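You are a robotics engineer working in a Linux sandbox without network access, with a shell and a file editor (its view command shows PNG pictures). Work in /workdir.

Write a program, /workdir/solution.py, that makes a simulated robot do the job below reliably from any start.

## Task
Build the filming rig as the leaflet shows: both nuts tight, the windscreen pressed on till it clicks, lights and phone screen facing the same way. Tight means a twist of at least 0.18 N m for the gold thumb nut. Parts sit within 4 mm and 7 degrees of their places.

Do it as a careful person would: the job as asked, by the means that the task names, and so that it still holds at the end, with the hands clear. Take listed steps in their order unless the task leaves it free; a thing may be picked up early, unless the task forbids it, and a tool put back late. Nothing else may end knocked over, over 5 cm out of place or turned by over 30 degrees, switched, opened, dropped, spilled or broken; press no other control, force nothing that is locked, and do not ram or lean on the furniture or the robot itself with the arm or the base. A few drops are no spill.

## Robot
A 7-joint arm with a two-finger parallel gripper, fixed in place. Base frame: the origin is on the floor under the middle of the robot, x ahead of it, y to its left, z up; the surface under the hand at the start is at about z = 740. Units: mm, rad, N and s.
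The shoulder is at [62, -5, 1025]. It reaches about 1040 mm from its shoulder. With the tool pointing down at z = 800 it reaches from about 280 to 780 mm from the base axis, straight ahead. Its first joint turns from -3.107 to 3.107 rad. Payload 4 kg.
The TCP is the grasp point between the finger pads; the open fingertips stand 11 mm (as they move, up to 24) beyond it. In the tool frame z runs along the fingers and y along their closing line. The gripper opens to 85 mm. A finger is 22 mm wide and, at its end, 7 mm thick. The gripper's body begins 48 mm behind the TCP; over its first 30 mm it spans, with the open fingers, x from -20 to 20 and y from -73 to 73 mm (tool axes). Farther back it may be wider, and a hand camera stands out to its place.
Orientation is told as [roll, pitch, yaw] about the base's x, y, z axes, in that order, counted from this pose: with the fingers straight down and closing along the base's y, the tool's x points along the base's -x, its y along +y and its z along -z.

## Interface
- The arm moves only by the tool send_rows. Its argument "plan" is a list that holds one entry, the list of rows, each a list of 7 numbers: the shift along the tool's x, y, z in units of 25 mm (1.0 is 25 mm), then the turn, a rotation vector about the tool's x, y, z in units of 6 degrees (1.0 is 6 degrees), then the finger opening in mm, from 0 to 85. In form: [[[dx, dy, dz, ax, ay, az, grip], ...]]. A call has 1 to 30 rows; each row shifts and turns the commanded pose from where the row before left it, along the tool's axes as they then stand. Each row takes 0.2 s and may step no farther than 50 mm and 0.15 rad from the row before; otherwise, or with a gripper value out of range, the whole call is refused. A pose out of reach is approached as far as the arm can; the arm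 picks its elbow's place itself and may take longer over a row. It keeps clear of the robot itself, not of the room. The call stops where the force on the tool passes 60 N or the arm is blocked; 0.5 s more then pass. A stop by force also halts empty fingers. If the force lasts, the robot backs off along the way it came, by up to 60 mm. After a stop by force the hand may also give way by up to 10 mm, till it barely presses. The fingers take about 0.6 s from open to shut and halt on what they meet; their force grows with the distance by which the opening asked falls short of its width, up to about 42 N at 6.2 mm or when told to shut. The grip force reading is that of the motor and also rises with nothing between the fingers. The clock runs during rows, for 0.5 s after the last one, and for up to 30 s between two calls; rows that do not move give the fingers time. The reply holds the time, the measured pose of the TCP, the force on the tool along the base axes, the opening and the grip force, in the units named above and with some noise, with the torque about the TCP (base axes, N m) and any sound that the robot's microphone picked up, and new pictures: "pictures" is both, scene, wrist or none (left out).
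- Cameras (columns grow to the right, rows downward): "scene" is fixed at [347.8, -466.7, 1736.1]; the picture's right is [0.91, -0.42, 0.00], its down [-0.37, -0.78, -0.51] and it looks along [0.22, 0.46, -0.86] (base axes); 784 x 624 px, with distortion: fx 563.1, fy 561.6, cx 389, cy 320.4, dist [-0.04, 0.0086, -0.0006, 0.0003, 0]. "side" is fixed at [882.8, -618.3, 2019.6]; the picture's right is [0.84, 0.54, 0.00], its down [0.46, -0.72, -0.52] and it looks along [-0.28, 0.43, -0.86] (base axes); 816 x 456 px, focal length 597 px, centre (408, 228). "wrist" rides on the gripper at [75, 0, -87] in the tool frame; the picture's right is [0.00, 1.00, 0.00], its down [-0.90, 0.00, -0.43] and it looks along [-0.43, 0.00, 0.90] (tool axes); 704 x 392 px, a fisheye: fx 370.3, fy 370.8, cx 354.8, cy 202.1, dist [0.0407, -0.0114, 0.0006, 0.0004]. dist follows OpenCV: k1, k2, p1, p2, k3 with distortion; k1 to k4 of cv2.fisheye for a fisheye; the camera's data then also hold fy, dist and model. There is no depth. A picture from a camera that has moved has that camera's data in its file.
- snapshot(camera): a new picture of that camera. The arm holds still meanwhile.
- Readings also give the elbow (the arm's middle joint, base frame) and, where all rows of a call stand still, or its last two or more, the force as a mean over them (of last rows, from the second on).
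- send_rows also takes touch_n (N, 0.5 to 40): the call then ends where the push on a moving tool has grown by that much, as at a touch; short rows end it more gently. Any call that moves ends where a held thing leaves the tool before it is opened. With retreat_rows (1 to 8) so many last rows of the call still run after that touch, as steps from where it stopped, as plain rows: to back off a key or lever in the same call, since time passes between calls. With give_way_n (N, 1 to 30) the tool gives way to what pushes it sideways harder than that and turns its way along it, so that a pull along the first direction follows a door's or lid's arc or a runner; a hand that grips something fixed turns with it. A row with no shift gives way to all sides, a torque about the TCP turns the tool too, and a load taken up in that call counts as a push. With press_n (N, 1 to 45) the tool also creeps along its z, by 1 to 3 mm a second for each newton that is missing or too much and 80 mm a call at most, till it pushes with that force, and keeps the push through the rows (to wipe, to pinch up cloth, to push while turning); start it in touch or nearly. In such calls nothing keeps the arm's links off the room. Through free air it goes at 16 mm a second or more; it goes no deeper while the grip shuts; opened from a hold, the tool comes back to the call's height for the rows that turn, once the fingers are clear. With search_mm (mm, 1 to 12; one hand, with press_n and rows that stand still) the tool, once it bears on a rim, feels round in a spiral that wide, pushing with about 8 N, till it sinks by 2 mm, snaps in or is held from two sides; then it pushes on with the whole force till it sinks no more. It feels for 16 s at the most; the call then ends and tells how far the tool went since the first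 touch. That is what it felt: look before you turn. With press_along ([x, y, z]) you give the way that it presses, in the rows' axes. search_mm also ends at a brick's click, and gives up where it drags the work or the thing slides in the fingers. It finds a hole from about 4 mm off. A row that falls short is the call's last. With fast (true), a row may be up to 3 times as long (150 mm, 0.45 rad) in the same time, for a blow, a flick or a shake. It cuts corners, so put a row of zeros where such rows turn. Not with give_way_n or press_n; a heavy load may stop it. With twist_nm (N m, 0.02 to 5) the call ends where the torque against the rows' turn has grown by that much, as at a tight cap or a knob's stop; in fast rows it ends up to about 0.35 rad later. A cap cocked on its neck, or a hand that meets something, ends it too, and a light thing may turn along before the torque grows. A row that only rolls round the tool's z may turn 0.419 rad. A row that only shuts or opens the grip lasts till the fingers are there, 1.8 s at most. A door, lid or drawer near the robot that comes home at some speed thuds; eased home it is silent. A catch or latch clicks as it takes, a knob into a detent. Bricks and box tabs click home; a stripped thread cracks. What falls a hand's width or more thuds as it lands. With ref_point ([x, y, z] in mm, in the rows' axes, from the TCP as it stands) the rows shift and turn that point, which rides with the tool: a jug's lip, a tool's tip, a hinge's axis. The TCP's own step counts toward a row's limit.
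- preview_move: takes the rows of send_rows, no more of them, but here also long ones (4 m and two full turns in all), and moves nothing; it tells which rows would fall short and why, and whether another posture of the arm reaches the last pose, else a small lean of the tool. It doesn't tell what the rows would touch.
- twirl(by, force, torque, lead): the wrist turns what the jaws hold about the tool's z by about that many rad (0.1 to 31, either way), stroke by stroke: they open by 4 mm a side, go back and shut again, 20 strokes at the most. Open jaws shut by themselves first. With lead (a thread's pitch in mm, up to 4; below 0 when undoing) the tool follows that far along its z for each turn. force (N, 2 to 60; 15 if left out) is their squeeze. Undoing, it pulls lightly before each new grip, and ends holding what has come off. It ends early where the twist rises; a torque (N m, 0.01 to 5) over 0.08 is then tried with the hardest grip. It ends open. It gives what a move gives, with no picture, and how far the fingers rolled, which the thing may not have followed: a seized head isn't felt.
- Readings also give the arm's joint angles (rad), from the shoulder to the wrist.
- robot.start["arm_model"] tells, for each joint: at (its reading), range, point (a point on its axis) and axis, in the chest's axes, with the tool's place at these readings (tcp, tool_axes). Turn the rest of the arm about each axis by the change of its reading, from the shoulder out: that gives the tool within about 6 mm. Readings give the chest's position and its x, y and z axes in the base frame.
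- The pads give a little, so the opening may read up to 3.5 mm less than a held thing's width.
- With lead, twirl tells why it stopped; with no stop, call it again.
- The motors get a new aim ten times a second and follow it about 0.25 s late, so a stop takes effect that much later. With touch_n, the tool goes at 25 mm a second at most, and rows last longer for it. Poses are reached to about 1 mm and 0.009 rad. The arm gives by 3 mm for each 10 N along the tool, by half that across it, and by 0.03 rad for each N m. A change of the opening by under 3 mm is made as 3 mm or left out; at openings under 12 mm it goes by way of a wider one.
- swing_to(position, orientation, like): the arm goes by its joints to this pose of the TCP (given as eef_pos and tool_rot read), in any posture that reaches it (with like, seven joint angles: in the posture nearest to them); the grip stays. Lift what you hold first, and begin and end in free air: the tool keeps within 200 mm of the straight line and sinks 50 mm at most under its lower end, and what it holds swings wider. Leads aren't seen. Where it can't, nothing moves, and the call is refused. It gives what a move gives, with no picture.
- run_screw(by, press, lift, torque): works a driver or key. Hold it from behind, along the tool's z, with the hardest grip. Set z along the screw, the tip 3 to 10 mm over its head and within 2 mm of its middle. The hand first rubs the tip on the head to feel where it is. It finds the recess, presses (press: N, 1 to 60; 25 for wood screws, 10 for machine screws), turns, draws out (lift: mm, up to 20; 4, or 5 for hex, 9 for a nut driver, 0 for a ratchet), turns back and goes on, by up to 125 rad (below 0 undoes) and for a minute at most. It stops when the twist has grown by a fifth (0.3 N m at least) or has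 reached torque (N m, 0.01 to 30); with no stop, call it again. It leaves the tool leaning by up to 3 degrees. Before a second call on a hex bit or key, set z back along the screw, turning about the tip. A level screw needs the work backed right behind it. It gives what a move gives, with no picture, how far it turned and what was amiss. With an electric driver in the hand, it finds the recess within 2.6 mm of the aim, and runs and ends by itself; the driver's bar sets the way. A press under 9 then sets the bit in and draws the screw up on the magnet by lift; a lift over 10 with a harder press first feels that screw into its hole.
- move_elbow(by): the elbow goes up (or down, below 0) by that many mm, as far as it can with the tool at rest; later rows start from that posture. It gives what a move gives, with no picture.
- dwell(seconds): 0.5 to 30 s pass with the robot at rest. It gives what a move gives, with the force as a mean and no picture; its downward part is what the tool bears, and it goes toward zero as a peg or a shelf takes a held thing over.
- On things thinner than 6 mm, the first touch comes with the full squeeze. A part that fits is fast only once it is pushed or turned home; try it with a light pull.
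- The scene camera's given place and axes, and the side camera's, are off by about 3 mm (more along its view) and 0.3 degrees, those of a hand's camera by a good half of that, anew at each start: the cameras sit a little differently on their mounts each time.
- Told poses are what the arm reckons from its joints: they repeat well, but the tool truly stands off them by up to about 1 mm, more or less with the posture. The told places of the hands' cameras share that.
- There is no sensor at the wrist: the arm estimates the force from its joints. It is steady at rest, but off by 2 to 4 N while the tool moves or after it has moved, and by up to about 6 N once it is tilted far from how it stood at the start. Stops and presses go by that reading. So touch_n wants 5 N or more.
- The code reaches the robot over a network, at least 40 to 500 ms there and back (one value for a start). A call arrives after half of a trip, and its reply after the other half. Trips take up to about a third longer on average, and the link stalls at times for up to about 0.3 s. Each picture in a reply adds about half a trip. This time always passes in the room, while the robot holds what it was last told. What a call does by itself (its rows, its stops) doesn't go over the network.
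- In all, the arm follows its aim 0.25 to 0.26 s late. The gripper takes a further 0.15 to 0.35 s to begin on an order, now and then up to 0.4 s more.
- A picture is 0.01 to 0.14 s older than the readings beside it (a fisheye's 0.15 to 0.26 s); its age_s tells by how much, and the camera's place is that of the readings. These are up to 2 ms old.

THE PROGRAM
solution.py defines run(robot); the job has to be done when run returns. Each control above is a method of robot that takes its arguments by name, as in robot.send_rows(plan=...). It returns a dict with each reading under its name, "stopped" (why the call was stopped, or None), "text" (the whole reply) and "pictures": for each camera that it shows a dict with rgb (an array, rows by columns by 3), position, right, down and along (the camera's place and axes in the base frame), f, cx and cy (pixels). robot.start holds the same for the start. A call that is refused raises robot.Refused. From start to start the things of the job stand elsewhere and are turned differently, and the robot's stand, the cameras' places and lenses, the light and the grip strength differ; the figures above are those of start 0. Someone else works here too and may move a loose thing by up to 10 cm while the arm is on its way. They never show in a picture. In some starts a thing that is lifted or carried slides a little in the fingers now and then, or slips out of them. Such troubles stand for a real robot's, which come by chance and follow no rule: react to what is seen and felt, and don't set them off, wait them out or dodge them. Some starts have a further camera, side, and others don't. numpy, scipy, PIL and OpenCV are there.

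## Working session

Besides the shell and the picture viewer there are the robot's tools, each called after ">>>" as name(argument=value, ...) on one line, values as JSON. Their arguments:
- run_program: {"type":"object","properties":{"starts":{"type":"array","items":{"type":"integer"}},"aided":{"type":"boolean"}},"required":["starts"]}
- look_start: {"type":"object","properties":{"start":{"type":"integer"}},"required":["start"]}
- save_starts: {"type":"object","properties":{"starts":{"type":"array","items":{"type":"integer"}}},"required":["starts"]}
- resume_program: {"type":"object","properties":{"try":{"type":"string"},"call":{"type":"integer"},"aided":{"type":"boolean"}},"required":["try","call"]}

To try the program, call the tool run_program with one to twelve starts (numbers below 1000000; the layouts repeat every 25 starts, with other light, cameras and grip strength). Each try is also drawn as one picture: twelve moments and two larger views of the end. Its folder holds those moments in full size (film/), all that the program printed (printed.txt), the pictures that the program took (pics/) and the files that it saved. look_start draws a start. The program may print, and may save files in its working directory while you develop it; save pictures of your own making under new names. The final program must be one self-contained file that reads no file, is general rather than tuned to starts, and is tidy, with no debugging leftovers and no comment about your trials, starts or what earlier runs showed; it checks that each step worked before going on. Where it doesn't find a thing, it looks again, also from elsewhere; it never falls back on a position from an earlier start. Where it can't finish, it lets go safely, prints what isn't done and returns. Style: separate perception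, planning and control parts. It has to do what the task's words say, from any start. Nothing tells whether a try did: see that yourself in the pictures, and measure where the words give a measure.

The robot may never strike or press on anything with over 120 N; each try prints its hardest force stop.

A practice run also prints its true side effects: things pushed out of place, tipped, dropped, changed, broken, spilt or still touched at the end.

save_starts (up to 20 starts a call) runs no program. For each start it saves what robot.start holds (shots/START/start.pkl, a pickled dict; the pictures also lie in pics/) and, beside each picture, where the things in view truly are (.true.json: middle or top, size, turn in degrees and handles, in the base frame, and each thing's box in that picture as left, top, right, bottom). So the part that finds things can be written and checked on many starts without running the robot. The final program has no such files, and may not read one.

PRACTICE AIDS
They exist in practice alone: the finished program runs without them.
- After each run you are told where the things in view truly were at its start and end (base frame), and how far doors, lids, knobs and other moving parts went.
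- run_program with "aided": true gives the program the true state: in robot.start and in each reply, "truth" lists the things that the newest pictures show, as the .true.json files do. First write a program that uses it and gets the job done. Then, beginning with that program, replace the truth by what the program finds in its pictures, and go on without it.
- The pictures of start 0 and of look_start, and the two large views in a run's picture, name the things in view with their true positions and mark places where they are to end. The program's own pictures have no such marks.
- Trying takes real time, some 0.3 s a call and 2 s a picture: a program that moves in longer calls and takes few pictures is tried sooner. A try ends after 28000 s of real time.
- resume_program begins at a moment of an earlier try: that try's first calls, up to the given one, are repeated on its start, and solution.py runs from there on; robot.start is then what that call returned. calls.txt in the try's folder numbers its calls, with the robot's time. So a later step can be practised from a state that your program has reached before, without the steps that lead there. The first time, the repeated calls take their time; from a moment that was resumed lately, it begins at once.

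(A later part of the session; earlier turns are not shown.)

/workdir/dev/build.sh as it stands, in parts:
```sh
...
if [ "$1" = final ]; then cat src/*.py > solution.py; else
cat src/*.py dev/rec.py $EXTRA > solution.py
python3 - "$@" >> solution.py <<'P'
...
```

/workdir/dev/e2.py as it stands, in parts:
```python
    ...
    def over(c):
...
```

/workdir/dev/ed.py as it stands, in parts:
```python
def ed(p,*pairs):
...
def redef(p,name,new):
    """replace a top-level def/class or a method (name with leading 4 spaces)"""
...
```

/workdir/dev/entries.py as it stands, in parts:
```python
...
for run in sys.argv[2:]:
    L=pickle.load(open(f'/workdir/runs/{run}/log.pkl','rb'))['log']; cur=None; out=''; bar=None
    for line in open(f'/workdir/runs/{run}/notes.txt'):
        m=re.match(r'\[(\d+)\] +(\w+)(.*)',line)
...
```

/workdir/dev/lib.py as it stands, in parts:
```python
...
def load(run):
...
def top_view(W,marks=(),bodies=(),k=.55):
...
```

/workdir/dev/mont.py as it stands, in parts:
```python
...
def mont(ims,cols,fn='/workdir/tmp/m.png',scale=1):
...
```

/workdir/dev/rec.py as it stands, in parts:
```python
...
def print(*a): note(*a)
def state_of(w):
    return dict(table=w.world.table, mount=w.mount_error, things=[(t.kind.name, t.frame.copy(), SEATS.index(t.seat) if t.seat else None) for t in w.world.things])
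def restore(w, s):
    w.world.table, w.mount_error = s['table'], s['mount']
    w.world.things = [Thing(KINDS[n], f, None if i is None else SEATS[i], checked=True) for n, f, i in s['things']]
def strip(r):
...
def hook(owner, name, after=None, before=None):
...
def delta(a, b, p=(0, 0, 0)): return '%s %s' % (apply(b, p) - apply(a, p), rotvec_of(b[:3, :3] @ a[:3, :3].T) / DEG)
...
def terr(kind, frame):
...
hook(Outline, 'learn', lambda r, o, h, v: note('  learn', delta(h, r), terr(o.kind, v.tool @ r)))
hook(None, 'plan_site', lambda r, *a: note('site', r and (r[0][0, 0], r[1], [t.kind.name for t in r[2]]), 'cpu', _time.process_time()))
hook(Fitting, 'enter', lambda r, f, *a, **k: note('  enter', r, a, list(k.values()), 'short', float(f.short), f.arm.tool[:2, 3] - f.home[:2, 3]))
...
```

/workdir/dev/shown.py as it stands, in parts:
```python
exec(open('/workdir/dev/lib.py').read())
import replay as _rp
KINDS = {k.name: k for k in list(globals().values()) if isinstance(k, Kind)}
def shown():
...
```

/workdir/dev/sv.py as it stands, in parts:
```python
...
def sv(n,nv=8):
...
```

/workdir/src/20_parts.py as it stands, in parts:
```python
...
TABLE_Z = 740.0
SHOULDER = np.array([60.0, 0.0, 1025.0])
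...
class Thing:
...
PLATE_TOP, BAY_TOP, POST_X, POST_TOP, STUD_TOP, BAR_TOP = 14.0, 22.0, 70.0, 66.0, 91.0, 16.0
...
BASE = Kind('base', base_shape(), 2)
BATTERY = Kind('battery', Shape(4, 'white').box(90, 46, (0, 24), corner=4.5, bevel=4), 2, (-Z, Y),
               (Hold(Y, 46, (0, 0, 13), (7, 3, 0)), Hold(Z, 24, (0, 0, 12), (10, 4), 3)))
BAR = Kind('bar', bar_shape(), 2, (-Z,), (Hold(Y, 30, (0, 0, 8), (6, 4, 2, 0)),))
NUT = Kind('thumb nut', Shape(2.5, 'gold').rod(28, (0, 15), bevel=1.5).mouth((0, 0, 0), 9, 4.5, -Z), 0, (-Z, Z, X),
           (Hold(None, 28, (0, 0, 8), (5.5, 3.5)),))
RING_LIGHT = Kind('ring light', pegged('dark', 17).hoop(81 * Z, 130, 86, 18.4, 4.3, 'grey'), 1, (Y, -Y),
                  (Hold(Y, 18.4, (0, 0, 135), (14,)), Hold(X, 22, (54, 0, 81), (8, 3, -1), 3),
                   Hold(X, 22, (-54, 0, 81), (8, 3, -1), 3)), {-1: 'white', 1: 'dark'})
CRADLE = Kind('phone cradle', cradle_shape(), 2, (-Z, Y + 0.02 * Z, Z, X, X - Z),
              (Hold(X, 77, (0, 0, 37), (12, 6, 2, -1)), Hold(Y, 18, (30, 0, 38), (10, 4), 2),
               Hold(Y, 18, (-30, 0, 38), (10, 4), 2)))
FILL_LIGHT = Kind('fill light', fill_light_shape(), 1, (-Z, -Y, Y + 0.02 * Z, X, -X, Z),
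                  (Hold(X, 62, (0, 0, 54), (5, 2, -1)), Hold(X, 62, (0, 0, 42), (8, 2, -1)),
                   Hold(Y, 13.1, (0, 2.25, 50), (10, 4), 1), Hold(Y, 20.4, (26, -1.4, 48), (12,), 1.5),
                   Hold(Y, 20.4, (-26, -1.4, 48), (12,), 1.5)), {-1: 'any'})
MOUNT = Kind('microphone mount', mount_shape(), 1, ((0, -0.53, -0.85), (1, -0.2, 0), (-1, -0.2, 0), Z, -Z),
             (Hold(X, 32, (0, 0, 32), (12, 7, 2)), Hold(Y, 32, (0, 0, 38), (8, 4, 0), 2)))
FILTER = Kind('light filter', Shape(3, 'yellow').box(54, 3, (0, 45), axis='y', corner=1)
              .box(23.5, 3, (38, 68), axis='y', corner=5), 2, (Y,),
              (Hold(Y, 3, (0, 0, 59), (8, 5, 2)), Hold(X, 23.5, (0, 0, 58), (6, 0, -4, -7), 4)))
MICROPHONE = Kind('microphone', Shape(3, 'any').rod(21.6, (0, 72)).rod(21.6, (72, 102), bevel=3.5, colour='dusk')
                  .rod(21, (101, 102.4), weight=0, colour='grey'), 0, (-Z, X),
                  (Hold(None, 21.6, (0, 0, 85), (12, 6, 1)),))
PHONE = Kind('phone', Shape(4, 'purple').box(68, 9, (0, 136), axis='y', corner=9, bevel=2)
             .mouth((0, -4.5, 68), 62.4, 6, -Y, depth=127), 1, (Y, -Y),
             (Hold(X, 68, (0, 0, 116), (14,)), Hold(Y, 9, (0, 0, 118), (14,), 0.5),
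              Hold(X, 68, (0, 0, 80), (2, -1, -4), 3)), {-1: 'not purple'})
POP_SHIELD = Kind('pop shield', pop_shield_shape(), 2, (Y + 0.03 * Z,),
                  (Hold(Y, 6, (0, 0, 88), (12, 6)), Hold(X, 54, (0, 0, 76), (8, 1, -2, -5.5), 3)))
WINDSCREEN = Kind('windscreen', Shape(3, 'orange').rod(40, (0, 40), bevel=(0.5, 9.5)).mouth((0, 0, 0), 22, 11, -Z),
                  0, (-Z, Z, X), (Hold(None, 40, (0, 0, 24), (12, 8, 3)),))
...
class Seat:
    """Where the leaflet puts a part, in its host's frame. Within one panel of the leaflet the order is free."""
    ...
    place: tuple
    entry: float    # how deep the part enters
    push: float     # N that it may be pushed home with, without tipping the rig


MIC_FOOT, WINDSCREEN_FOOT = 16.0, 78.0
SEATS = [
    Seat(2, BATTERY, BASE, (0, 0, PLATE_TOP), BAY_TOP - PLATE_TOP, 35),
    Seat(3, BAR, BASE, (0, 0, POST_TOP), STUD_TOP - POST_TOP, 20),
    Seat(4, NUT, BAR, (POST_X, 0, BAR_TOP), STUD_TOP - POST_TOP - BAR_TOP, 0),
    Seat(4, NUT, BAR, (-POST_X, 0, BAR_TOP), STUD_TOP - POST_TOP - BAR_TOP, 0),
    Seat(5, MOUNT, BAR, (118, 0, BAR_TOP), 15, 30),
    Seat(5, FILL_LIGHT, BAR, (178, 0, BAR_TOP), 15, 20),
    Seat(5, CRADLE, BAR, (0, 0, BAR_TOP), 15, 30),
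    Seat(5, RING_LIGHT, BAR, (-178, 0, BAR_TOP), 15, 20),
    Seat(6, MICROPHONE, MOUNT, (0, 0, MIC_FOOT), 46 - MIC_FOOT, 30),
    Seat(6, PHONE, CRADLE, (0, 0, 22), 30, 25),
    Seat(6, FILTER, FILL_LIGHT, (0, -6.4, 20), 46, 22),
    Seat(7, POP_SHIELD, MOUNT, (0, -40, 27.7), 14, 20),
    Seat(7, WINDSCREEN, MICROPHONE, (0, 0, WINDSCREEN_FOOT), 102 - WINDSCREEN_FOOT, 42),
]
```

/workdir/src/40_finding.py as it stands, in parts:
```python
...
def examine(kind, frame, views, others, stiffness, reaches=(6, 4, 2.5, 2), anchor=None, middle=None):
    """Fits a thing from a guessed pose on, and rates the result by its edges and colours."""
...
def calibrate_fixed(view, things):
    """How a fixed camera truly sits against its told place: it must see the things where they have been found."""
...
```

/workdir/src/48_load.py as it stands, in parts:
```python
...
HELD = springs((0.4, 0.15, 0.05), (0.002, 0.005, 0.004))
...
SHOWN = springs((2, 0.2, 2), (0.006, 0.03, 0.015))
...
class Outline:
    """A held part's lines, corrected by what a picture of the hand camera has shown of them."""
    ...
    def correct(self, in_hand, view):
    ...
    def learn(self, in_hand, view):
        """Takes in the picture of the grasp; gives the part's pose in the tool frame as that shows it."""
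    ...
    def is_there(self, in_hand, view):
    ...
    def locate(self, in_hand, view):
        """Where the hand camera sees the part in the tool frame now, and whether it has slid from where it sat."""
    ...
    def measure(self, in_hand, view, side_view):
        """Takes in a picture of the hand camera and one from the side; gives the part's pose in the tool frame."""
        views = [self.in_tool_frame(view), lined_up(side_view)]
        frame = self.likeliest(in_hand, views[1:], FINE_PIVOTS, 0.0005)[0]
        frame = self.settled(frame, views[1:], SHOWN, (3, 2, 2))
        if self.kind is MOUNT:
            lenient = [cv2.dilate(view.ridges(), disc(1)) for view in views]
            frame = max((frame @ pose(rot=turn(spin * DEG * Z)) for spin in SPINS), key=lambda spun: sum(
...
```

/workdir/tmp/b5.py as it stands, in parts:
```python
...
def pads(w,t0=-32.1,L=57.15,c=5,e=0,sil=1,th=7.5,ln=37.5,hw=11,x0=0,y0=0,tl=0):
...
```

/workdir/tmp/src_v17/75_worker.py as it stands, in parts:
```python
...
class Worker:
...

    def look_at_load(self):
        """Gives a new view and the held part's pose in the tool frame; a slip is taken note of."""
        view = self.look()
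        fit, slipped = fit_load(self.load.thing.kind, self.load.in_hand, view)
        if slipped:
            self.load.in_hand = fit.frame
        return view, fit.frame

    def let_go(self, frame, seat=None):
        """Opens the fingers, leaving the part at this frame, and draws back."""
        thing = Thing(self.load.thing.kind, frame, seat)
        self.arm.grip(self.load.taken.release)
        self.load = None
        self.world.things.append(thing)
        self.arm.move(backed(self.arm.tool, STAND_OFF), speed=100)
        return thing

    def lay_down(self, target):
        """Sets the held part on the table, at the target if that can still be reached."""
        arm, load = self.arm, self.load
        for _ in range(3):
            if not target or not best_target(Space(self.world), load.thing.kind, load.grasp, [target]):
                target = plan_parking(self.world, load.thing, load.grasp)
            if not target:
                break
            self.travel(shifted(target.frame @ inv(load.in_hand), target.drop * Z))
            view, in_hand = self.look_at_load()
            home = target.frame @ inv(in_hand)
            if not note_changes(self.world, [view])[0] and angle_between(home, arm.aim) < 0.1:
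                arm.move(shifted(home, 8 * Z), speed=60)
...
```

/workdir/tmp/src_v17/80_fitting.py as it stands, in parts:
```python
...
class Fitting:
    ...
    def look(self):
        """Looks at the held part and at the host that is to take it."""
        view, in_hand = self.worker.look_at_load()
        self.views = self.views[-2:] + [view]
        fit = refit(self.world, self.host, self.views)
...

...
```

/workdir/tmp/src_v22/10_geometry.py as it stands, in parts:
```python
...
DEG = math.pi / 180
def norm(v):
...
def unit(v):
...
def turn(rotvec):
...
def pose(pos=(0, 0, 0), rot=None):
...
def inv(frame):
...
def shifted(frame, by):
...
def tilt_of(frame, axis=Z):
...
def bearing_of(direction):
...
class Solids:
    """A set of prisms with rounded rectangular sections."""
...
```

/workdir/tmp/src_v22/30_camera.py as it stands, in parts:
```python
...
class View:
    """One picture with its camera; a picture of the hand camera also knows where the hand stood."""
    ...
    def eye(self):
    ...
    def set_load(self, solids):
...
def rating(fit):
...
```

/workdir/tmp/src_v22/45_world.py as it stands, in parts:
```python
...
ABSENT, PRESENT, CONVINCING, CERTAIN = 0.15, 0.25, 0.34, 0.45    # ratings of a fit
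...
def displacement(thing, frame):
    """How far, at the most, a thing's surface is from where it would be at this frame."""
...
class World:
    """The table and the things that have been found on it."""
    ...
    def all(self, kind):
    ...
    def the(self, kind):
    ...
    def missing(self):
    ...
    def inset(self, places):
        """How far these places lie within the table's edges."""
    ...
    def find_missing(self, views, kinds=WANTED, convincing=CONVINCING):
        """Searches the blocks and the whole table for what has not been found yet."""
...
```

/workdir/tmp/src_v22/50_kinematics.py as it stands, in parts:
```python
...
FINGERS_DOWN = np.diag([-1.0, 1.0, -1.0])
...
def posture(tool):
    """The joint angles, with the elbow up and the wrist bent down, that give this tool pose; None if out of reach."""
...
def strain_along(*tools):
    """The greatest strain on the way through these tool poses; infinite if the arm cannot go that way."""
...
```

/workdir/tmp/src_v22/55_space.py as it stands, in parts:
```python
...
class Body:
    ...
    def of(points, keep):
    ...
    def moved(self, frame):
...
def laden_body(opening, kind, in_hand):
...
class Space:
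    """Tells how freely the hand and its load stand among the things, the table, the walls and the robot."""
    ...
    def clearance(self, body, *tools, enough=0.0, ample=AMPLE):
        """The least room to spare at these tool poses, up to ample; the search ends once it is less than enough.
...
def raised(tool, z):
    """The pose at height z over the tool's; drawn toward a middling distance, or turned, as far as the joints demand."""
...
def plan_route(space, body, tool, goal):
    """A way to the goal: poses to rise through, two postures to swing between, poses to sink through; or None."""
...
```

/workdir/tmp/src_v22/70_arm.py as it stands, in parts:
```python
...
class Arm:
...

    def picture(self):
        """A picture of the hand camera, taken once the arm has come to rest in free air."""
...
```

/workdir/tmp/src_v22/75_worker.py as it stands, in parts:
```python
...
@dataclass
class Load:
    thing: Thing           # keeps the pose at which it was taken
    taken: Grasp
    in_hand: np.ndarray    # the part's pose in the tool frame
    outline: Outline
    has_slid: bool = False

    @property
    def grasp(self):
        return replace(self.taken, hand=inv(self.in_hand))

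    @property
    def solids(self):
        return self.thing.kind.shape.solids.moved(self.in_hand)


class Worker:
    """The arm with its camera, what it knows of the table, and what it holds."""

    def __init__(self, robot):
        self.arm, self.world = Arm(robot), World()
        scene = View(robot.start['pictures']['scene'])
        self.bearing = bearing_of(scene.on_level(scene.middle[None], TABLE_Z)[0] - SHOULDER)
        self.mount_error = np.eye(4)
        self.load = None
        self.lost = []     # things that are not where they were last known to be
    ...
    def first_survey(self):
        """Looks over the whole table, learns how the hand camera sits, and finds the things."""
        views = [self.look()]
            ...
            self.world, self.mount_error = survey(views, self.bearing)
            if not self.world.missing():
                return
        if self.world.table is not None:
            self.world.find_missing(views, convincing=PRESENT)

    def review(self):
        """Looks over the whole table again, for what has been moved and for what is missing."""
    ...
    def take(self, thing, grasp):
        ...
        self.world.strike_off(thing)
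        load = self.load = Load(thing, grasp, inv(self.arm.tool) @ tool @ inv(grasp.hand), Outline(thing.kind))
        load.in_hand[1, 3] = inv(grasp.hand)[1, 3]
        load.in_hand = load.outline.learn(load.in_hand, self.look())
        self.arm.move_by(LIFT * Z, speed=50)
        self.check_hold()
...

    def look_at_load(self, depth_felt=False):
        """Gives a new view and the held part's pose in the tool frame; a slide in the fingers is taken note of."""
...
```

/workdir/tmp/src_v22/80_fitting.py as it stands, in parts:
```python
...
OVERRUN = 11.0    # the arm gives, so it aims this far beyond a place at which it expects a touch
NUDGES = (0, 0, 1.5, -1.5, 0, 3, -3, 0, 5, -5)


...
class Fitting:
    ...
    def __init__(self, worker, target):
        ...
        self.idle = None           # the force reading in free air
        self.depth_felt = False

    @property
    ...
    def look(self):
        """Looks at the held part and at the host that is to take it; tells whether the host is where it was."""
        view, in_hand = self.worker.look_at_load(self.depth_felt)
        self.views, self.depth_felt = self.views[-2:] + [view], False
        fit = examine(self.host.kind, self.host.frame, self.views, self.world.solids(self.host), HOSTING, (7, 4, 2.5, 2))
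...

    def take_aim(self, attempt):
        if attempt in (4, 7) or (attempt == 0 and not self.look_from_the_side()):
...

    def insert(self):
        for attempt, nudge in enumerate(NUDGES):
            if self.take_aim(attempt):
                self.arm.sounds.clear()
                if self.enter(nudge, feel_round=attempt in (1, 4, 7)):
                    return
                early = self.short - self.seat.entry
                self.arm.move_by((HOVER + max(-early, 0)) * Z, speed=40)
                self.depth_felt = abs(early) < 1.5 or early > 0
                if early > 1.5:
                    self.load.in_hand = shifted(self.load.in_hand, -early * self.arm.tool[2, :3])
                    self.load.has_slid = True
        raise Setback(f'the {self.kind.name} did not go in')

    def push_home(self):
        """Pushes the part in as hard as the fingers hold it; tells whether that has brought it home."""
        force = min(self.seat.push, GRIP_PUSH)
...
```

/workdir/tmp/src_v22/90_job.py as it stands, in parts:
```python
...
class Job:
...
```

```bash
cd /workdir; export OMP_NUM_THREADS=1 OPENBLAS_NUM_THREADS=1; cat > tmp/a.py <<'E'
exec(open('/workdir/dev/lib.py').read())
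import collections
# first-touch heights ("short") per kind in batch 023, and what came of it
D=collections.defaultdict(list)
for d in sorted(glob.glob('/workdir/runs/023_*')):
    run=d.split('/')[-1]; L=pickle.load(open(d+'/log.pkl','rb'))['log']; kind=None
    for l in open(d+'/notes.txt'):
        w=l.split()
        if len(w)>2 and w[1]=='take': kind=l.split('take ')[1].split(' cost')[0]
        if len(w)>2 and w[1]=='enter':
            c=int(w[0][1:-1]); short=float(w[w.index('short')+1])
            j=next(j for j in range(c,0,-1) if L[j][1].get('touch_n')==8)
            D[kind].append('%.0f>%.0f%s'%(short+L[j][2]['eef_pos'][2]-L[c][2]['eef_pos'][2],short,'' if w[2]=='True' else '!'))
    for k in D: D[k].append('|')
for k in D: print(k,*D[k])
E
python3 tmp/a.py
```

```text
battery 6>5! 5>4 | 7>5! 6>2 | 8>5! 9>4 | 4>4 | 5>1 | 7>5! 9>3 | 8>6! 8>3 | 9>4 8>4 |
bar 0>0 | 1>1 | 1>1 | 1>1 | 1>1 | 0>0 | 1>1 | 1>1 |
thumb nut 7>7 7>7 | 7>7 5>5 | 7>7 7>7 | 7>7 8>8 | 6>6 8>8 | 7>7 7>7 | 7>7 7>7 | 7>7 6>6 |
microphone mount -0>-0 | 12>-0 | -0>-0 | 0>0 | 12>12! 12>12! 12>12! 12>12! 12>12! 13>13! 12>12! 12>12! 14>14! 13>13! 12>12! 12>11! 15>15! 13>13! 13>13! 15>15! 15>15! 13>15! 15>15! 15>15! -0>-0 | -0>-0 | -0>-0 | -1>-1 |
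fill light -2>-2 | 14>2 | 10>-2 | 0>0 | 14>13! -1>-1 | 0>0 | -0>-0 | -0>-0 |
phone cradle -0>-0 | -1>-1 | -1>-1 | -0>-0 | 11>10! 12>-1 | -0>-0 | 15>3 | 11>-1 |
ring light -2>-2 | -2>-2 | -1>-1 | -1>-1 | -1>-1 | -1>-1 | -1>-1 | 13>13! 13>12! 13>13! 14>14! 13>13! 12>12! 12>13! 12>11! 10>10! 10>10! |
microphone 1>1 | 1>1 | -1>-1 | -0>-0 | -0>-0 | -1>-1 | -1>-1 | |
phone 2>2 | -7>-7! -7>-7! -7>-7! -7>-7! -5>-5! -5>-5! -5>-5! -5>-5 | 0>0 | 0>0 | 0>0 | -0>-0 | | |
light filter 46>46! 46>36! 45>1 | 48>48! 46>39! 44>34! 39>38! 29>23 | 45>43! 32>-0 | 35>1 | 25>25 | 32>0 | 32>-1 | |
pop shield -0>-0 | 10>9! 10>8 | -1>-1 | -1>-1 | -2>-2 | -0>-0 | | |
windscreen -0>-0 | -0>-0 | -1>-1 | 0>0 | -0>-0 | 0>0 | | |
```

```bash
cd /workdir; export OMP_NUM_THREADS=1 OPENBLAS_NUM_THREADS=1; cat dev/worlds.py; cat src/50_kinematics.py | sed -n '6,61p'; grep -v "refit\|learn\|width" runs/024_start150/notes.txt | head -20; cat > tmp/a.py <<'E'
exec(open('/workdir/dev/shown.py').read()); exec(open('/workdir/dev/sv.py').read())
S={s['kind']:s for s in shown()}
for n in range(100,124):
    V,W,truth,sc=sv(n,1); t0=time.time(); st=showing_stands(W,sc); t1=time.time()-t0; space=Space(W); out=[]
    for k in ('ring light','bar'):
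        s=S[k]; body=laden_body(s['opening'],KINDS[k],s['in_hand']); p=W.the(BASE).frame[:3,3]
        start=raised(pose(p+250*Z,turn((bearing_of(p-SHOULDER)+math.pi)*Z)@FINGERS_DOWN),1010)
        i=next((i for i,x in enumerate(st) if space.clearance(body,x)>20 and plan_route(space,body,start,x) and plan_route(space,body,x,start)),None)
        out.append((i,i is not None and round(norm(st[i][:3,3]-sc.eye)/sc.focal[0],2)))
    print(n,len(st),'%.1fs'%t1,*['%s:%s'%o for o in out],end=' | ')
E
python3 tmp/a.py
```

```text
# planning on the surveyed worlds
exec(open('/workdir/dev/lib.py').read()); exec(open('/workdir/dev/sv.py').read())
def world_of(n):
    st=pickle.load(open(glob.glob(f'/workdir/tmp/sv_*_start{n}.pkl')[0],'rb')); return World(st['table'],[Thing(KINDS[n],f) for n,f,i in st['things']])
if __name__=='__main__':
    for s in map(int,sys.argv[1:]):
        W=world_of(s);b=W.the(BASE);t0=time.time()
        facing,drag,awk=plan_site(W,b.frame,3);t1=time.time()
        b.frame=F=(drag.base_at(b.frame) if drag else b.frame)@facing;c=rehearse(W,F)[0];out=''
        for t in awk:
            out+=' | '+t.kind.name
            for _ in range(3):
                x=plan_transfer(W,t);out+=' %.1f'%x.cost if x else ' NONE'
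                if not x: break
                t.frame=x.target.frame
                if tilt_of(t.frame)<.7: break
        print(s,'%4.0f'%(math.atan2(-F[1,1],-F[0,1])/DEG),' '.join('%.0f'%x if x<99 else 'XX' for x in c),'%.0f+%.0fs'%(t1-t0,time.time()-t1),drag and (drag.side,round(drag.angle/DEG),drag.slide) or '',out,flush=True)
UPPER_ARM, FOREARM, WRIST_TO_TCP = 420.8, 314.3, 309.5
JOINT_LOW = np.array([-2.95, -2.1, -2.95, 0.33, -2.9, 0.12, -2.85])
JOINT_HIGH = np.array([2.95, 2.1, 2.95, 2.47, 2.9, 1.97, 2.85])
FINGERS_DOWN = np.diag([-1.0, 1.0, -1.0])


def tool_of(joints):
    """Where the tool stands at these joint angles."""
    q = joints
    upper = turn(q[0] * Z) @ turn(q[1] * Y)
    fore = upper @ turn(-q[2] * Z) @ turn(q[3] * Y)
    hand = fore @ turn(-q[4] * Z) @ turn(q[5] * Y) @ turn((math.pi - q[6]) * Z)
    return pose(SHOULDER + UPPER_ARM * upper[:, 2] + FOREARM * fore[:, 2] + WRIST_TO_TCP * hand[:, 2], hand)


def posture(tool):
    """The joint angles, with the elbow up and the wrist bent down, that give this tool pose; None if out of reach."""
    x, y, z = tool[:3, 3] - WRIST_TO_TCP * tool[:3, 2] - SHOULDER
    bend = (x * x + y * y + z * z - UPPER_ARM ** 2 - FOREARM ** 2) / (2 * UPPER_ARM * FOREARM)
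    if not math.cos(JOINT_HIGH[3]) < bend < math.cos(JOINT_LOW[3]) or math.hypot(x, y) < 130:
        return None
    q1, q4 = math.atan2(y, x), math.acos(bend)
    q2 = math.atan2(math.hypot(x, y), z) - math.atan2(FOREARM * math.sin(q4), UPPER_ARM + FOREARM * bend)
    m = turn(-(q2 + q4) * Y) @ turn(-q1 * Z) @ tool[:3, :3]
    q = np.array([q1, q2, 0, q4, -math.atan2(m[1, 2], m[0, 2]), math.acos(min(m[2, 2], 1)), math.atan2(m[2, 1], m[2, 0])])
    return q if ((q > JOINT_LOW) & (q < JOINT_HIGH)).all() else None


def strain_of(joints):
    """Grows as the joints near the ends of their ranges, and as the wrist straightens or bends outward."""
    slack = np.minimum(joints - JOINT_LOW, JOINT_HIGH - joints) / np.array([1, 1, 1, 0.4, 1.2, 0.45, 1.2])
    return float(np.maximum(1 - slack, 0) ** 2 @ (1, 1, 1, 1, 1, 2.5, 1) + 2 * max(abs(joints[4]) - 1.4, 0))


def strain_along(*tools):
    """The greatest strain on the way through these tool poses; infinite if the arm cannot go that way."""
    chain = []
    for tool in tools:
        joints = posture(tool)
        if joints is None or (chain and np.abs(joints - chain[-1]).max() > 1.0):
            return math.inf
        chain.append(joints)
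    return max(map(strain_of, chain))


def blend(a, b, share):
    """The pose that lies this share of the way from a to b."""
    rotvec = rotvec_of(b[:3, :3] @ a[:3, :3].T)
    return pose(a[:3, 3] + share * (b[:3, 3] - a[:3, 3]), turn(share * rotvec) @ a[:3, :3])


def camera_stand(eye, bearing, lean):
    """The tool pose that puts the hand camera at the eye, leaning from straight down toward the bearing."""
    along = heading(bearing) * math.sin(lean) - Z * math.cos(lean)
    right = heading(bearing - math.pi / 2)
    return pose(eye, np.array([right, np.cross(along, right), along]).T) @ inv(CAMERA_MOUNT)
-
[12] REFUSED swing_to it found no way there; nothing moved
[20] survey []
[20] take ring light cost 0.0 w 18.4 tilt 0 up-tilt 0
[35] take pop shield cost 0.0 w 6 tilt 0 up-tilt 0
[49] take light filter cost 0.8 w 3 tilt 45 up-tilt 45
[71] take phone cost 0.12 w 68 tilt 22 up-tilt 23
[92] take microphone cost 0.01 w 21.6 tilt 7 up-tilt 8
[106] take microphone mount cost 0.15 w 32 tilt 2 up-tilt 30
[120] take phone cradle cost 0.01 w 77 tilt 8 up-tilt 8
[136] take fill light cost 0.05 w 62 tilt 15 up-tilt 75
[156] take windscreen cost 1.18 w 40 tilt 60 up-tilt 60
[178] take thumb nut cost 0.0 w 28 tilt 0 up-tilt 0
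[194] take battery cost 0.12 w 46 tilt 23 up-tilt 23
[216] take bar cost 0.0 w 30 tilt 0 up-tilt 0
100 277 0.0s 0:0.73 1:0.85 | 101 233 0.1s 0:0.78 0:0.78 | 102 238 0.1s 3:0.83 3:0.83 | 103 171 0.1s 0:0.88 0:0.88 | 104 225 0.1s 1:0.98 1:0.98 | 105 297 0.1s 0:0.84 0:0.84 | 106 265 0.1s 0:0.68 0:0.68 | 107 208 0.1s 4:1.16 4:1.16 | 108 301 0.1s 0:0.88 0:0.88 | 109 185 0.1s 0:0.68 0:0.68 | 110 349 0.1s 1:0.65 1:0.65 | 111 203 0.1s 2:1.06 2:1.06 | 112 273 0.1s 1:0.81 1:0.81 | 113 207 0.1s 0:0.92 0:0.92 | 114 249 0.1s 1:0.97 1:0.97 | 115 347 0.1s 1:0.97 1:0.97 | 116 255 0.1s 0:0.77 0:0.77 | 117 213 0.1s 1:0.79 1:0.79 | 118 184 0.1s 4:1.06 4:1.06 | 119 88 0.1s 0:0.91 0:0.91 | 120 296 0.1s 1:0.65 3:0.76 | 121 253 0.1s 1:1.16 1:1.16 | 122 292 0.1s 0:0.65 1:0.88 | 123 283 0.1s 3:1.06 3:1.06 | 
```

```bash
cd /workdir; export OMP_NUM_THREADS=1 OPENBLAS_NUM_THREADS=1; cat > tmp/e.py <<'E'
exec(open('/workdir/dev/ed.py').read())
s=open('/workdir/src/20_parts.py').read()
s=s[:s.index('    entry: float')]+'''    entry: float    # how deep the part enters
    inside: float   # it is surely in its seat once it stands less than this above its place
    push: float     # N that it may be pushed home with, without tipping the rig


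MIC_FOOT, WINDSCREEN_FOOT = 16.0, 78.0
SEATS = [
    Seat(2, BATTERY, BASE, (0, 0, PLATE_TOP), 8, 6.2, 35),
    Seat(3, BAR, BASE, (0, 0, POST_TOP), 25, 15, 20),
    Seat(4, NUT, BAR, (POST_X, 0, BAR_TOP), 9, 10, 0),
    Seat(4, NUT, BAR, (-POST_X, 0, BAR_TOP), 9, 10, 0),
    Seat(5, MOUNT, BAR, (118, 0, BAR_TOP), 15, 9, 30),
    Seat(5, FILL_LIGHT, BAR, (178, 0, BAR_TOP), 15, 9, 20),
    Seat(5, CRADLE, BAR, (0, 0, BAR_TOP), 15, 9, 30),
    Seat(5, RING_LIGHT, BAR, (-178, 0, BAR_TOP), 15, 6, 20),
    Seat(6, MICROPHONE, MOUNT, (0, 0, MIC_FOOT), 30, 18, 30),
    Seat(6, PHONE, CRADLE, (0, 0, 22), 30, 18, 25),
    Seat(6, FILTER, FILL_LIGHT, (0, -6.4, 20), 46, 36.5, 22),
    Seat(7, POP_SHIELD, MOUNT, (0, -40, 27.7), 14, 4.5, 20),
    Seat(7, WINDSCREEN, MICROPHONE, (0, 0, WINDSCREEN_FOOT), 24, 14, 42),
]
'''
open('/workdir/src/20_parts.py','w').write(s)
ed('src/48_load.py','''        """Takes in a picture of the hand camera and one from the side; gives the part's pose in the tool frame."""
''','''        """Takes in a picture of the hand camera and one from the side.
        Gives the part's pose in the tool frame, or None if the side view does not show the part."""
''','''        if self.kind is MOUNT:
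''','''        if rating(examine(self.kind, frame, views[1:], Solids(), HELD, (2,))) < ABSENT:
            return None
        if self.kind is MOUNT:
''')
ed('src/70_arm.py','''    def picture(self):''','''    def snapshot(self, camera):
        return self.robot.snapshot(camera=camera)['pictures'][camera]

    def picture(self):''')
redef('src/75_worker.py','Load','''
class Load:
    thing: Thing           # keeps the pose at which it was taken
    taken: Grasp
    outline: Outline
    in_hand: np.ndarray    # the part's pose in the tool frame
    sure: np.ndarray       # that pose when it was last known for sure
    has_slid: bool = False
    false_alarms: int = 0  # slides that the hand camera saw and the scene camera did not

    @property
    def in_doubt(self):
        return self.in_hand is not self.sure

    @property
    def grasp(self):
        return replace(self.taken, hand=inv(self.in_hand))

    @property
    def solids(self):
        return self.thing.kind.shape.solids.moved(self.in_hand)
''')
ed('src/75_worker.py','''        scene = View(robot.start['pictures']['scene'])
''','''        self.scene = scene = View(robot.start['pictures']['scene'], self.arm.tool, self.arm.opening)
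''','''        self.mount_error = np.eye(4)
''','''        self.mount_error, self.scene_error = np.eye(4), np.eye(4)
''','learns how the hand camera sits, and','learns how the cameras sit, and','''            if not self.world.missing():
                return
        if self.world.table is not None:
            self.world.find_missing(views, convincing=PRESENT)
''','''            if not self.world.missing():
                break
        if self.world.things:
            self.world.find_missing(views, convincing=PRESENT)
            self.scene_error = calibrate_fixed(self.scene, self.world.things)
''','''        load = self.load = Load(thing, grasp, inv(self.arm.tool) @ tool @ inv(grasp.hand), Outline(thing.kind))
        load.in_hand[1, 3] = inv(grasp.hand)[1, 3]
        load.in_hand = load.outline.learn(load.in_hand, self.look())
''','''        in_hand = inv(self.arm.tool) @ tool @ inv(grasp.hand)
        in_hand[1, 3] = inv(grasp.hand)[1, 3]
        load = self.load = Load(thing, grasp, Outline(thing.kind), in_hand, in_hand)
        load.in_hand = load.sure = load.outline.learn(in_hand, self.look())
''')
redef('src/75_worker.py','    look_at_load','''
    def look_at_load(self):
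        """Gives a new view and the held part's pose in the tool frame; a slide in the fingers is taken note of."""
        view, load = self.look(), self.load
        if load.thing.kind is WINDSCREEN and not load.outline.is_there(load.in_hand, view):
            self.note_slip()
        in_hand, slid = load.outline.locate(load.in_hand, view)
        if slid and load.false_alarms < 2:
            load.in_hand, load.has_slid = in_hand, True
            view.set_load(load.solids)
        return view, load.in_hand if slid else in_hand

    def show_load(self):
        """Holds the part up to the scene camera, which sees it from the side, and takes note of how it sits."""
        arm, load, kind = self.arm, self.load, self.load.thing.kind
        stands = showing_stands(self.world, self.scene, self.body(), arm.aim)
        for stand in itertools.islice(stands, 0 if kind is NUT else 2):
            self.travel(stand)
            view, outline = self.look(), Outline(kind)
            side_view = View(arm.snapshot('scene'), arm.tool, arm.opening)
            side_view.correct(self.scene_error)
            in_hand = outline.measure(load.sure, view, side_view)
            if in_hand is not None:
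                slid = displacement(Thing(kind, load.sure), in_hand) > 3
                load.false_alarms += load.in_doubt and not slid
                load.in_hand, load.outline, load.has_slid = in_hand, outline, load.has_slid or slid
                break
        load.sure = load.in_hand
''')
redef('src/55_space.py','showing_stands','''
def showing_stands(world, scene, body, start):
    """Yields tool poses, best first and with a way there and back, at which the scene camera sees a held part
    from close by and nearly along the fingers' closing line."""
    rays = scene.rays(scene.middle + np.array(list(itertools.product((0, -190, 190), (0, -130, 130)))))
    space, found, used = Space(world), [], []
    for ray, far, slant, roll in itertools.product(rays, range(480, 1150, 80), (12, 25), (0, 30, -30)):
        across, place = unit(np.cross(ray, Z)), scene.eye + far * ray
        closing = turn(slant * DEG * across) @ ray
        approach = turn(roll * DEG * closing) @ np.cross(closing, across)
        cost = 4.5 * far / scene.focal[0] + (slant + abs(roll)) / 30 + max(100 - world.inset(place), 0) / 100
        for side in (1, -1) if place[2] > TABLE_Z + 200 else ():
            tool = pose(place - 50 * approach, np.array([side * np.cross(closing, approach), side * closing, approach]).T)
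            found.append((cost + strain_along(tool), tool))
    for cost, tool in sorted(found, key=lambda pair: pair[0]):
        if (cost < math.inf and all(norm(tool[:3, 3] - place) > 120 for place in used) and space.clearance(body, tool) > 20
                and plan_route(space, body, start, tool) and plan_route(space, body, tool, start)):
            used.append(tool[:3, 3])
            yield tool
''')
F='src/80_fitting.py'
ed(F,'NUDGES = (0, 0, 1.5, -1.5, 0, 3, -3, 0, 5, -5)\n','''NUDGES = ((0, 0), (0, 0), (1.5, 0), (-1.5, 0), (0, 0), (0, 1.5), (0, -1.5), (3, 0), (0, 0), (-3, 0), (1.5, 1.5), (-1.5, -1.5))
''','        self.depth_felt = False\n','','self.worker.look_at_load(self.depth_felt)','self.worker.look_at_load()',
'self.views, self.depth_felt = self.views[-2:] + [view], False','self.views = self.views[-2:] + [view]')
redef(F,'    take_aim','''
    def find_host(self, first):
        """Makes sure of where the host is: at first a look from the side may do, else the whole rig is looked over."""
        if not (first and self.look_from_the_side()):
            views = self.worker.look_at_rig()
            if not self.look_from_the_side() and self.host.seat and any(
                    fault(self.world, self.host, views) for fault in (has_fallen, stands_proud)):
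                raise Setback(f'the {self.host.kind.name} has come out of its seat')

    def take_aim(self):
        for _ in range(4):
            if self.load.in_doubt:
                self.worker.show_load()
            self.worker.travel(self.hover())
            self.look()
            if not self.load.in_doubt and norm(self.hover()[:3, 3] - self.arm.aim[:3, 3]) < 3:
                return True
        return False

    def lower(self):
        """Lowers the part until it meets something. The filter's rails end below the top of the light's face,
        so it comes down in front of that face and is laid against it."""
        arm, front = self.arm, -self.host.frame[:3, 1]
        if self.kind is FILTER:
            arm.move_by(2.5 * front, speed=20)
            if arm.lower(HOVER + 3):
                return True
            arm.move_by(-3.2 * front, speed=15)
        return arm.lower(arm.aim[2, 3] - self.home[2, 3] + OVERRUN)
''')
redef(F,'    enter','''
    def enter(self, nudge, firmly, feel_round):
        """Lowers the part onto its seat; tells whether it has gone in."""
        arm, inside = self.arm, self.seat.inside
        aside = unit(self.home[:3, 1] * (1, 1, 0))
        arm.move(shifted(self.home, self.target.drop * Z + nudge[0] * np.cross(Z, aside) + nudge[1] * aside), speed=40)
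        touched = self.lower()
        self.worker.check_hold()
        if not touched:
            return False
        if self.short > inside and firmly:
            arm.push(min(self.seat.push, 18 if self.kind.stands else 12), self.idle, self.home[2, 3] + 1)
        if self.short > inside and feel_round:
            arm.rest(3, press_n=12, search_mm=3, press_along=(-arm.tool[2, :3]).tolist())
            arm.aim = arm.tool
        if self.short < inside and not self.kind.stands:
            self.worker.look_at_load()
        self.worker.check_hold()
        return -6 < self.short < inside and not self.load.in_doubt
''')
redef(F,'    insert','''
    def insert(self):
        """A part that can stand is soon given up, to be taken anew. A flat one gets more attempts, and gentler ones,
        since it easily pivots between the pads."""
        for attempt, nudge in enumerate(NUDGES[:7] if self.kind.stands else NUDGES):
            if attempt in (1, 4, 8):
                self.worker.show_load()
            if attempt % 4 == 0:
                self.find_host(first=not attempt)
            if self.take_aim():
                self.arm.sounds.clear()
                if self.enter(nudge, firmly=self.kind.stands or attempt > 0, feel_round=attempt in (4, 8)):
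                    return
                self.arm.move_by(max(self.target.drop - self.short, HOVER) * Z, speed=40)
        raise Setback(f'the {self.kind.name} did not go in')
''')
ed('dev/rec.py',"hook(None, 'plan_site'","hook(Outline, 'measure', lambda r, o, h, v, s: note('  SHOWN', None) if r is None else note('  SHOWN', delta(h, r), terr(o.kind, v.tool @ r)))\nhook(None, 'plan_site'",
"mount=w.mount_error, things","mount=w.mount_error, scene=w.scene_error, things","    w.world.table, w.mount_error = s['table'], s['mount']\n","    w.world.table, w.mount_error, w.scene_error = s['table'], s['mount'], s.get('scene', np.eye(4))\n")
E
python3 tmp/e.py; cat dev/replay.py dev/build.sh dev/brief.sh
```

```text
# replay(run, own=True) -> runs the try's own solution.py (or the present src) on its recorded replies
import pickle,glob,sys,cv2,numpy as np
sys.path.insert(0,'/workdir/dev')
def full_log(run):
    D=pickle.load(open(f'/workdir/runs/{run}/log.pkl','rb')); L=D['log']
    for cam in ('wrist','scene','side'):
        need=[r['pictures'][cam] for n,k,r in L if not isinstance(r,str) and cam in r['pictures']]
        files=sorted(glob.glob(f'/workdir/runs/{run}/pics/*_{cam}.png'),key=lambda f:int(f.split('/')[-1].split('_')[0]))
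        if len(files)!=len(need): print('pics',cam,len(files),len(need))
        for p,f in zip(need[::-1],files[::-1]): p['rgb']=np.ascontiguousarray(cv2.imread(f)[...,::-1])
    return D
class Player:
    class Refused(Exception): pass
    def __init__(s,L,upto): s.L=L;s.i=0;s.start=L[0][2];s.upto=upto
    def __getattr__(s,name):
        def call(**k):
            s.i+=1
            if s.i>=len(s.L) or s.i>s.upto: raise KeyboardInterrupt
            n,k0,r=s.L[s.i]
            if n!=name or set(k)!=set(k0): print('DIVERGED at',s.i,name,n); raise KeyboardInterrupt
            if isinstance(r,str): raise s.Refused(r)
            return r
        return call
def program(run,own=True):
    G={'__name__':'sol'}; import types; m=types.ModuleType('sol'); sys.modules['sol']=m; G=m.__dict__
    if own: exec(compile(open(f'/workdir/runs/{run}/solution.py').read(),f'/workdir/runs/{run}/solution.py','exec'),G)
    else:
        for f in sorted(glob.glob('/workdir/src/*.py'))+['/workdir/dev/rec.py']: exec(compile(open(f).read(),f,'exec'),G)
        G['STOP']=99
    return G
def replay(run,G,seat=None,upto=1e9,echo=True):
    import base64
    D=full_log(run); P=Player(D['log'],upto); G['STATE']=D['state0']; G['DEV']['echo']=True
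    if not echo: G['_print']=lambda *a:None
    if seat is not None:
        n,s=D['states'][seat]; G['STATE']=base64.b64encode(pickle.dumps(s)); P.i=n; P.start=D['log'][n][2]; G['DEV']['log']+=[None]*n
    G['run'](P); return G['DEV']['worker']
#!/bin/bash
# usage: build.sh final | build.sh STOP [RUN SEAT]
cd /workdir
if [ "$1" = final ]; then cat src/*.py > solution.py; else
cat src/*.py dev/rec.py $EXTRA > solution.py
python3 - "$@" >> solution.py <<'P'
import sys,pickle,base64
print('STOP =',sys.argv[1]); s=None
if len(sys.argv)>2:
    k=sys.argv[3]; n,s=pickle.load(open(f'runs/{sys.argv[2]}/log.pkl','rb'))['states'][int(k) if k.isdigit() else k]; s=base64.b64encode(pickle.dumps(s)); print('resume at own call',n,file=sys.stderr)
print('STATE =',s)
P
fi
python3 -c "import solution" && wc -l solution.py
#!/bin/bash
# brief.sh RUN... : only the unusual lines
for r in "$@"; do echo "## $r"; grep -E "Setback|SLIP|CHANGES|REVIEW|SHOVE|PARK|PRESSED|enter False|home False|screwed False|HOOK|PROUD|FALLEN|Traceback|Error|site.*Drag|Not done|SOUND" /workdir/runs/$r/notes.txt | grep -vE "SOUND.*snap|HOOK|keyword argument .doubt" | cut -c1-${W:-120} | head -${N:-30}; done
```

```bash
cd /workdir; export OMP_NUM_THREADS=1 OPENBLAS_NUM_THREADS=1; grep -c "def show_load" src/75_worker.py; dev/build.sh 99; (python3 dev/showtest.py 1 > tmp/o1.txt 2>&1 &) ; grep -n "seat 8" runs/023_start148/notes.txt | head -1; awk '/=== seat 8/{f=1} f' runs/023_start148/notes.txt | grep -v "refit\|learn\|width\|load\|host\|push" | head -24 | cut -c1-150; sed -n '165,239p' src/65_steps.py
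```

```text
1
3011 solution.py
185:[360] === seat 8 microphone t 1118.1 cpu 119.17
[360] === seat 8 microphone t 1118.1 cpu 119.17
[360] take microphone cost 0.0 w 21.6 tilt 0 up-tilt 0
[377]   enter True (0,) [False] short -1.25 [0.71 0.09]
[381]   home True -1.35
[384]   seated microphone 0.37(0.69/0.61/45) [1.34 0.61 0.25] [ 0.28 -0.28  0.  ]  T[ 0.3 -0.5  0.2] t0
[384] === seat 9 phone t 1159.1 cpu 120.95
[384] take light filter cost 4.31 w 23.5 tilt 8 up-tilt 8
[415]   enter True (0,) [False] short -0.9 [0.56 0.91]
[420]   home True -1.1
[423]   seated light filter 0.39(0.51/0.82/75) [-0.3  -0.14 -1.44] [-0.56  0.66  0.33]  T[ 1.2 -0.4  0.7] t1
[423] === seat 9 phone t 1216.8 cpu 122.97
[423] Setback: no way was found to take the phone.
[423] REVIEW
[441] HOOK (most recent call last):
  File "solution.py", line 2819, in g
    try: before and before(*a, **k)
                    ~~~~~~^^^^^^^^^
TypeError: <lambda>() got an unexpected keyword argument 'doubt'

[441] HOOK ost recent call last):
  File "solution.py", line 2822, in g
    try: after and after(r, *a, **k)
                   ~~~~~^^^^^^^^^^^^
TypeError: <lambda>() got an unexpected keyword argument 'doubt'
            plans = [(TransferPlanner(trial, thing).best(targets, limit), thing) for thing in spare]
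            plan, thing = min(plans, key=lambda pair: pair[0].cost if pair[0] else FAILED)
            if not plan and limit < FAILED:
                awkward.append(world.things[trial.things.index(thing)])
                frames = (frame for place in free_places(trial, thing, 2)
                          for frame in resting_poses(thing.kind, thing.kind.downs[0], place)[::3])
                plan = next((relay for frame in frames for relay in relays(trial, thing, [frame], targets, 10)), None)
                cost += 2
            cost += plan.cost if plan else FAILED
        costs.append(min(cost, FAILED))
        thing.frame, thing.seat = targets[0].frame, seat
        if sum(costs) > bound:
            break
    return costs, awkward


@dataclass
class Drag:
    """The base is drawn along by one post: it slides lengthwise, and turns about its other end."""
    side: int
    angle: float
    slide: float

    def base_at(self, frame, share=1.0):
        pivot = apply(frame, -self.side * DRAG_LEVER * X)
        return turned_about(frame @ pose(share * self.slide * X), share * self.angle * Z, pivot)

    def tools(self, frame, yaw):
        hand = pose((self.side * POST_X, 0, DRAG_GRIP), turn(yaw * Z) @ FINGERS_DOWN)
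        return [self.base_at(frame, share) @ hand for share in np.linspace(0, 1, 7)]


def drag_path(world, drag):
    """The tool's poses for a drag, or None if the base or the hand has no room for it."""
    base = world.the(BASE)
    space = Space(world, base)
    frames = [drag.base_at(base.frame, share) for share in (0.3, 0.6, 1, 1.1)]
    if space.clearance(part_body(BASE).moved(pose(3 * Z)), *frames) < 4:
        return None
    paths = [drag.tools(base.frame, yaw) for yaw in (0, math.pi)]
    paths = [path for path in paths if strain_along(*path) < math.inf and space.clearance(hand_body(40), *path) > 4]
    return min(paths, key=lambda path: strain_along(*path), default=None)


def rig_has_room(world, base_frame):
    trial = world.with_moved(world.the(BASE), base_frame)[0]
    for seat in trial.open_seats():
        if seat_room(trial, seat) < 4:
            return False
        thing = trial.loose(seat.kind)[0]
        thing.frame, thing.seat = seat_targets(trial, seat)[0].frame, seat
    return True


def plan_site(world, first_frame, drag_cost):
    """Chooses which way the rig faces and whether the base is first drawn a little aside, staying near its first pose.
    Gives the turn of the base's frame for that facing, the drag or None, and the things that will lie awkwardly."""
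    now = world.the(BASE).frame
    drags = [Drag(side, angle * DEG, slide) for side in (1, -1) for angle in (0, 10, -10, 17, -17, 24, -24)
             for slide in (0, 15, -15, 28, -28, 40, -40) if angle or slide]
    best, bound, workable = None, math.inf, 0
    for drag in [None] + sorted(drags, key=lambda drag: 4 * abs(drag.angle) + 0.03 * abs(drag.slide)):
        frame = drag.base_at(now) if drag else now
        if drag and (norm(frame[:3, 3] - first_frame[:3, 3]) > 44 or abs(frame[:3, 0] @ first_frame[:3, 1]) > 0.42):
            continue
        for facing in (np.eye(4), HALF_TURN):
            if not drag or (rig_has_room(world, frame @ facing) and drag_path(world, drag)):
                costs, awkward = rehearse(world, frame @ facing, bound)
                cost = sum(costs) + (drag_cost if drag else 0)
                if cost < bound:
                    best, bound = (facing, drag, awkward), cost
                workable += 1 if bound < FAILED else 0.2
        if bound < 28 or workable >= 5:
            break
    return best
```

```bash
cd /workdir; export OMP_NUM_THREADS=1 OPENBLAS_NUM_THREADS=1; grep -n "site\|CHANGES\|NEAR\|Setback" runs/023_start148/notes.txt | head -8 | cut -c1-160; cat > tmp/a.py <<'E'
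exec(open('/workdir/dev/lib.py').read())
D=pickle.load(open('/workdir/runs/023_start148/log.pkl','rb'))
def W_(k):
    st=D['states'][k][1]; return World(st['table'],[Thing(KINDS[n],f,None if i is None else SEATS[i]) for n,f,i in st['things']])
for k in (0,4,8,9):
    W=W_(k); b=W.the(BASE); print(k,b.frame[:3,3],bearing_of(b.frame[:3,0])/DEG,np.round(rehearse(W,b.frame)[0],1),W.the(PHONE).frame[:3,3],tilt_of(W.the(PHONE).frame)/DEG)
W=W_(8); t=W.the(PHONE); P=TransferPlanner(W,t); tg=seat_targets(W,SEATS[9])[0]
for c,tool,gs in P.picks:
    pc=min(P.pick_cost(g) for g in gs); rc=reaching_cost(gs[0],tg)
    if pc<99 or rc<99: print('w%d'%gs[0].width,'tilt %.0f'%(tilt_of(tool,-Z)/DEG),'%.1f pick %.1f reach %.1f place %.1f'%(c,pc,rc,placing_cost(P.space,PHONE,gs[0],tg)),posture(tool))
mont([top_view(W)],1)
E
python3 tmp/a.py; cat tmp/o1.txt | tail -3
```

```text
2:[19]   NEAR fill light 0.44(0.61/0.74/489) [ 1.14 -0.03 -3.12] tilt 16  T[-0.4  0.8  2.8] t17
4:[19] site (np.float64(-1.0), None, ['battery', 'thumb nut']) cpu 44.52
20:[54] Setback: the thumb nut slipped out of the fingers.
21:[60]   NEAR thumb nut 0.76(0.85/0.97/71) [   1.18   20.71 -117.71] tilt 0  T[ 1.5 -1.  -0.1] t0
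22:[60] site (np.float64(1.0), None, []) cpu 48.54
29:[73] Setback: the battery slipped out of the fingers.
30:[79]   NEAR battery 0.90(0.94/1.00/147) [ 11.13 -20.68 -79.56] tilt 0  T[ 0.3 -0.9 -0.5] t0
115:[224]   NEAR fill light 0.31(0.42/0.75/246) [16.83 21.5  -4.08] tilt 86  T[-17.2 -20.7   6.9] t17
0 [496.92 313.75 739.07] -70.56804181618544 [0.3 0.2 0.  0.  1.4 0.5 0.1 0.2 3.4 0.2 0.4 0.2 0.3] [529.59 598.38 744.98] 0.03159050415535655
4 [496.08 313.33 738.78] -70.62022829439502 [  1.2   1.    0.1   0.1   0.2 100.    0.6   0.3   0.2] [529.59 598.38 744.98] 0.03159050415535655
8 [496.08 313.33 738.78] -70.62022829439502 [  0.1 100.    0.5   0.3   0.2] [529.59 598.38 744.98] 0.03159050415535655
9 [496.08 313.33 738.78] -70.62022829439502 [100.    0.5   0.3   0.2] [529.59 598.38 744.98] 0.03159050415535655
w68 tilt 15 0.1 pick 0.0 reach inf place 0.0 [ 0.88  1.09  0.    0.67 -0.07  1.13  0.28]
w68 tilt 23 0.1 pick 0.0 reach inf place 0.0 [ 0.86  0.98  0.    0.94 -0.14  0.84  0.35]
w68 tilt 30 0.2 pick 0.0 reach inf place 0.0 [ 0.85  0.91  0.    1.16 -0.26  0.58  0.47]
w68 tilt 23 0.6 pick 0.0 reach inf place 0.0 [ 0.86  0.98  0.    0.94 -0.14  0.84 -2.8 ]
w68 tilt 30 0.6 pick 0.0 reach inf place 0.0 [ 0.85  0.91  0.    1.16 -0.26  0.58 -2.67]
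w68 tilt 38 0.6 pick 0.0 reach inf place 0.0 [ 0.83  0.88  0.    1.33 -0.55  0.36  0.77]
w68 tilt 45 1.2 pick 0.0 reach inf place 0.0 [ 0.81  0.86  0.    1.47 -1.35  0.23  1.58]
w68 tilt 53 2.1 pick 0.1 reach inf place 0.0 [ 0.8   0.88  0.    1.58 -2.21  0.33  2.44]
w68 tilt 15 3.1 pick 0.0 reach inf place 0.0 [ 0.88  1.1   0.    0.73 -0.08  1.07  0.29]
w68 tilt 23 3.1 pick 0.0 reach inf place 0.0 [ 0.86  1.    0.    1.   -0.15  0.77  0.36]
w68 tilt 30 3.2 pick 0.0 reach inf place 0.0 [ 0.84  0.93  0.    1.2  -0.3   0.52  0.51]
w68 tilt 23 3.6 pick 0.0 reach inf place 0.0 [ 0.86  1.    0.    1.   -0.15  0.77 -2.78]
w68 tilt 38 3.8 pick 0.0 reach inf place 0.0 [ 0.83  0.9   0.    1.37 -0.68  0.3   0.91]
    return np.asarray(points, float) @ frame[:3, :3].T + frame[:3, 3]
                                       ~~~~~^^^^^^^^
TypeError: 'NoneType' object is not subscriptable
```

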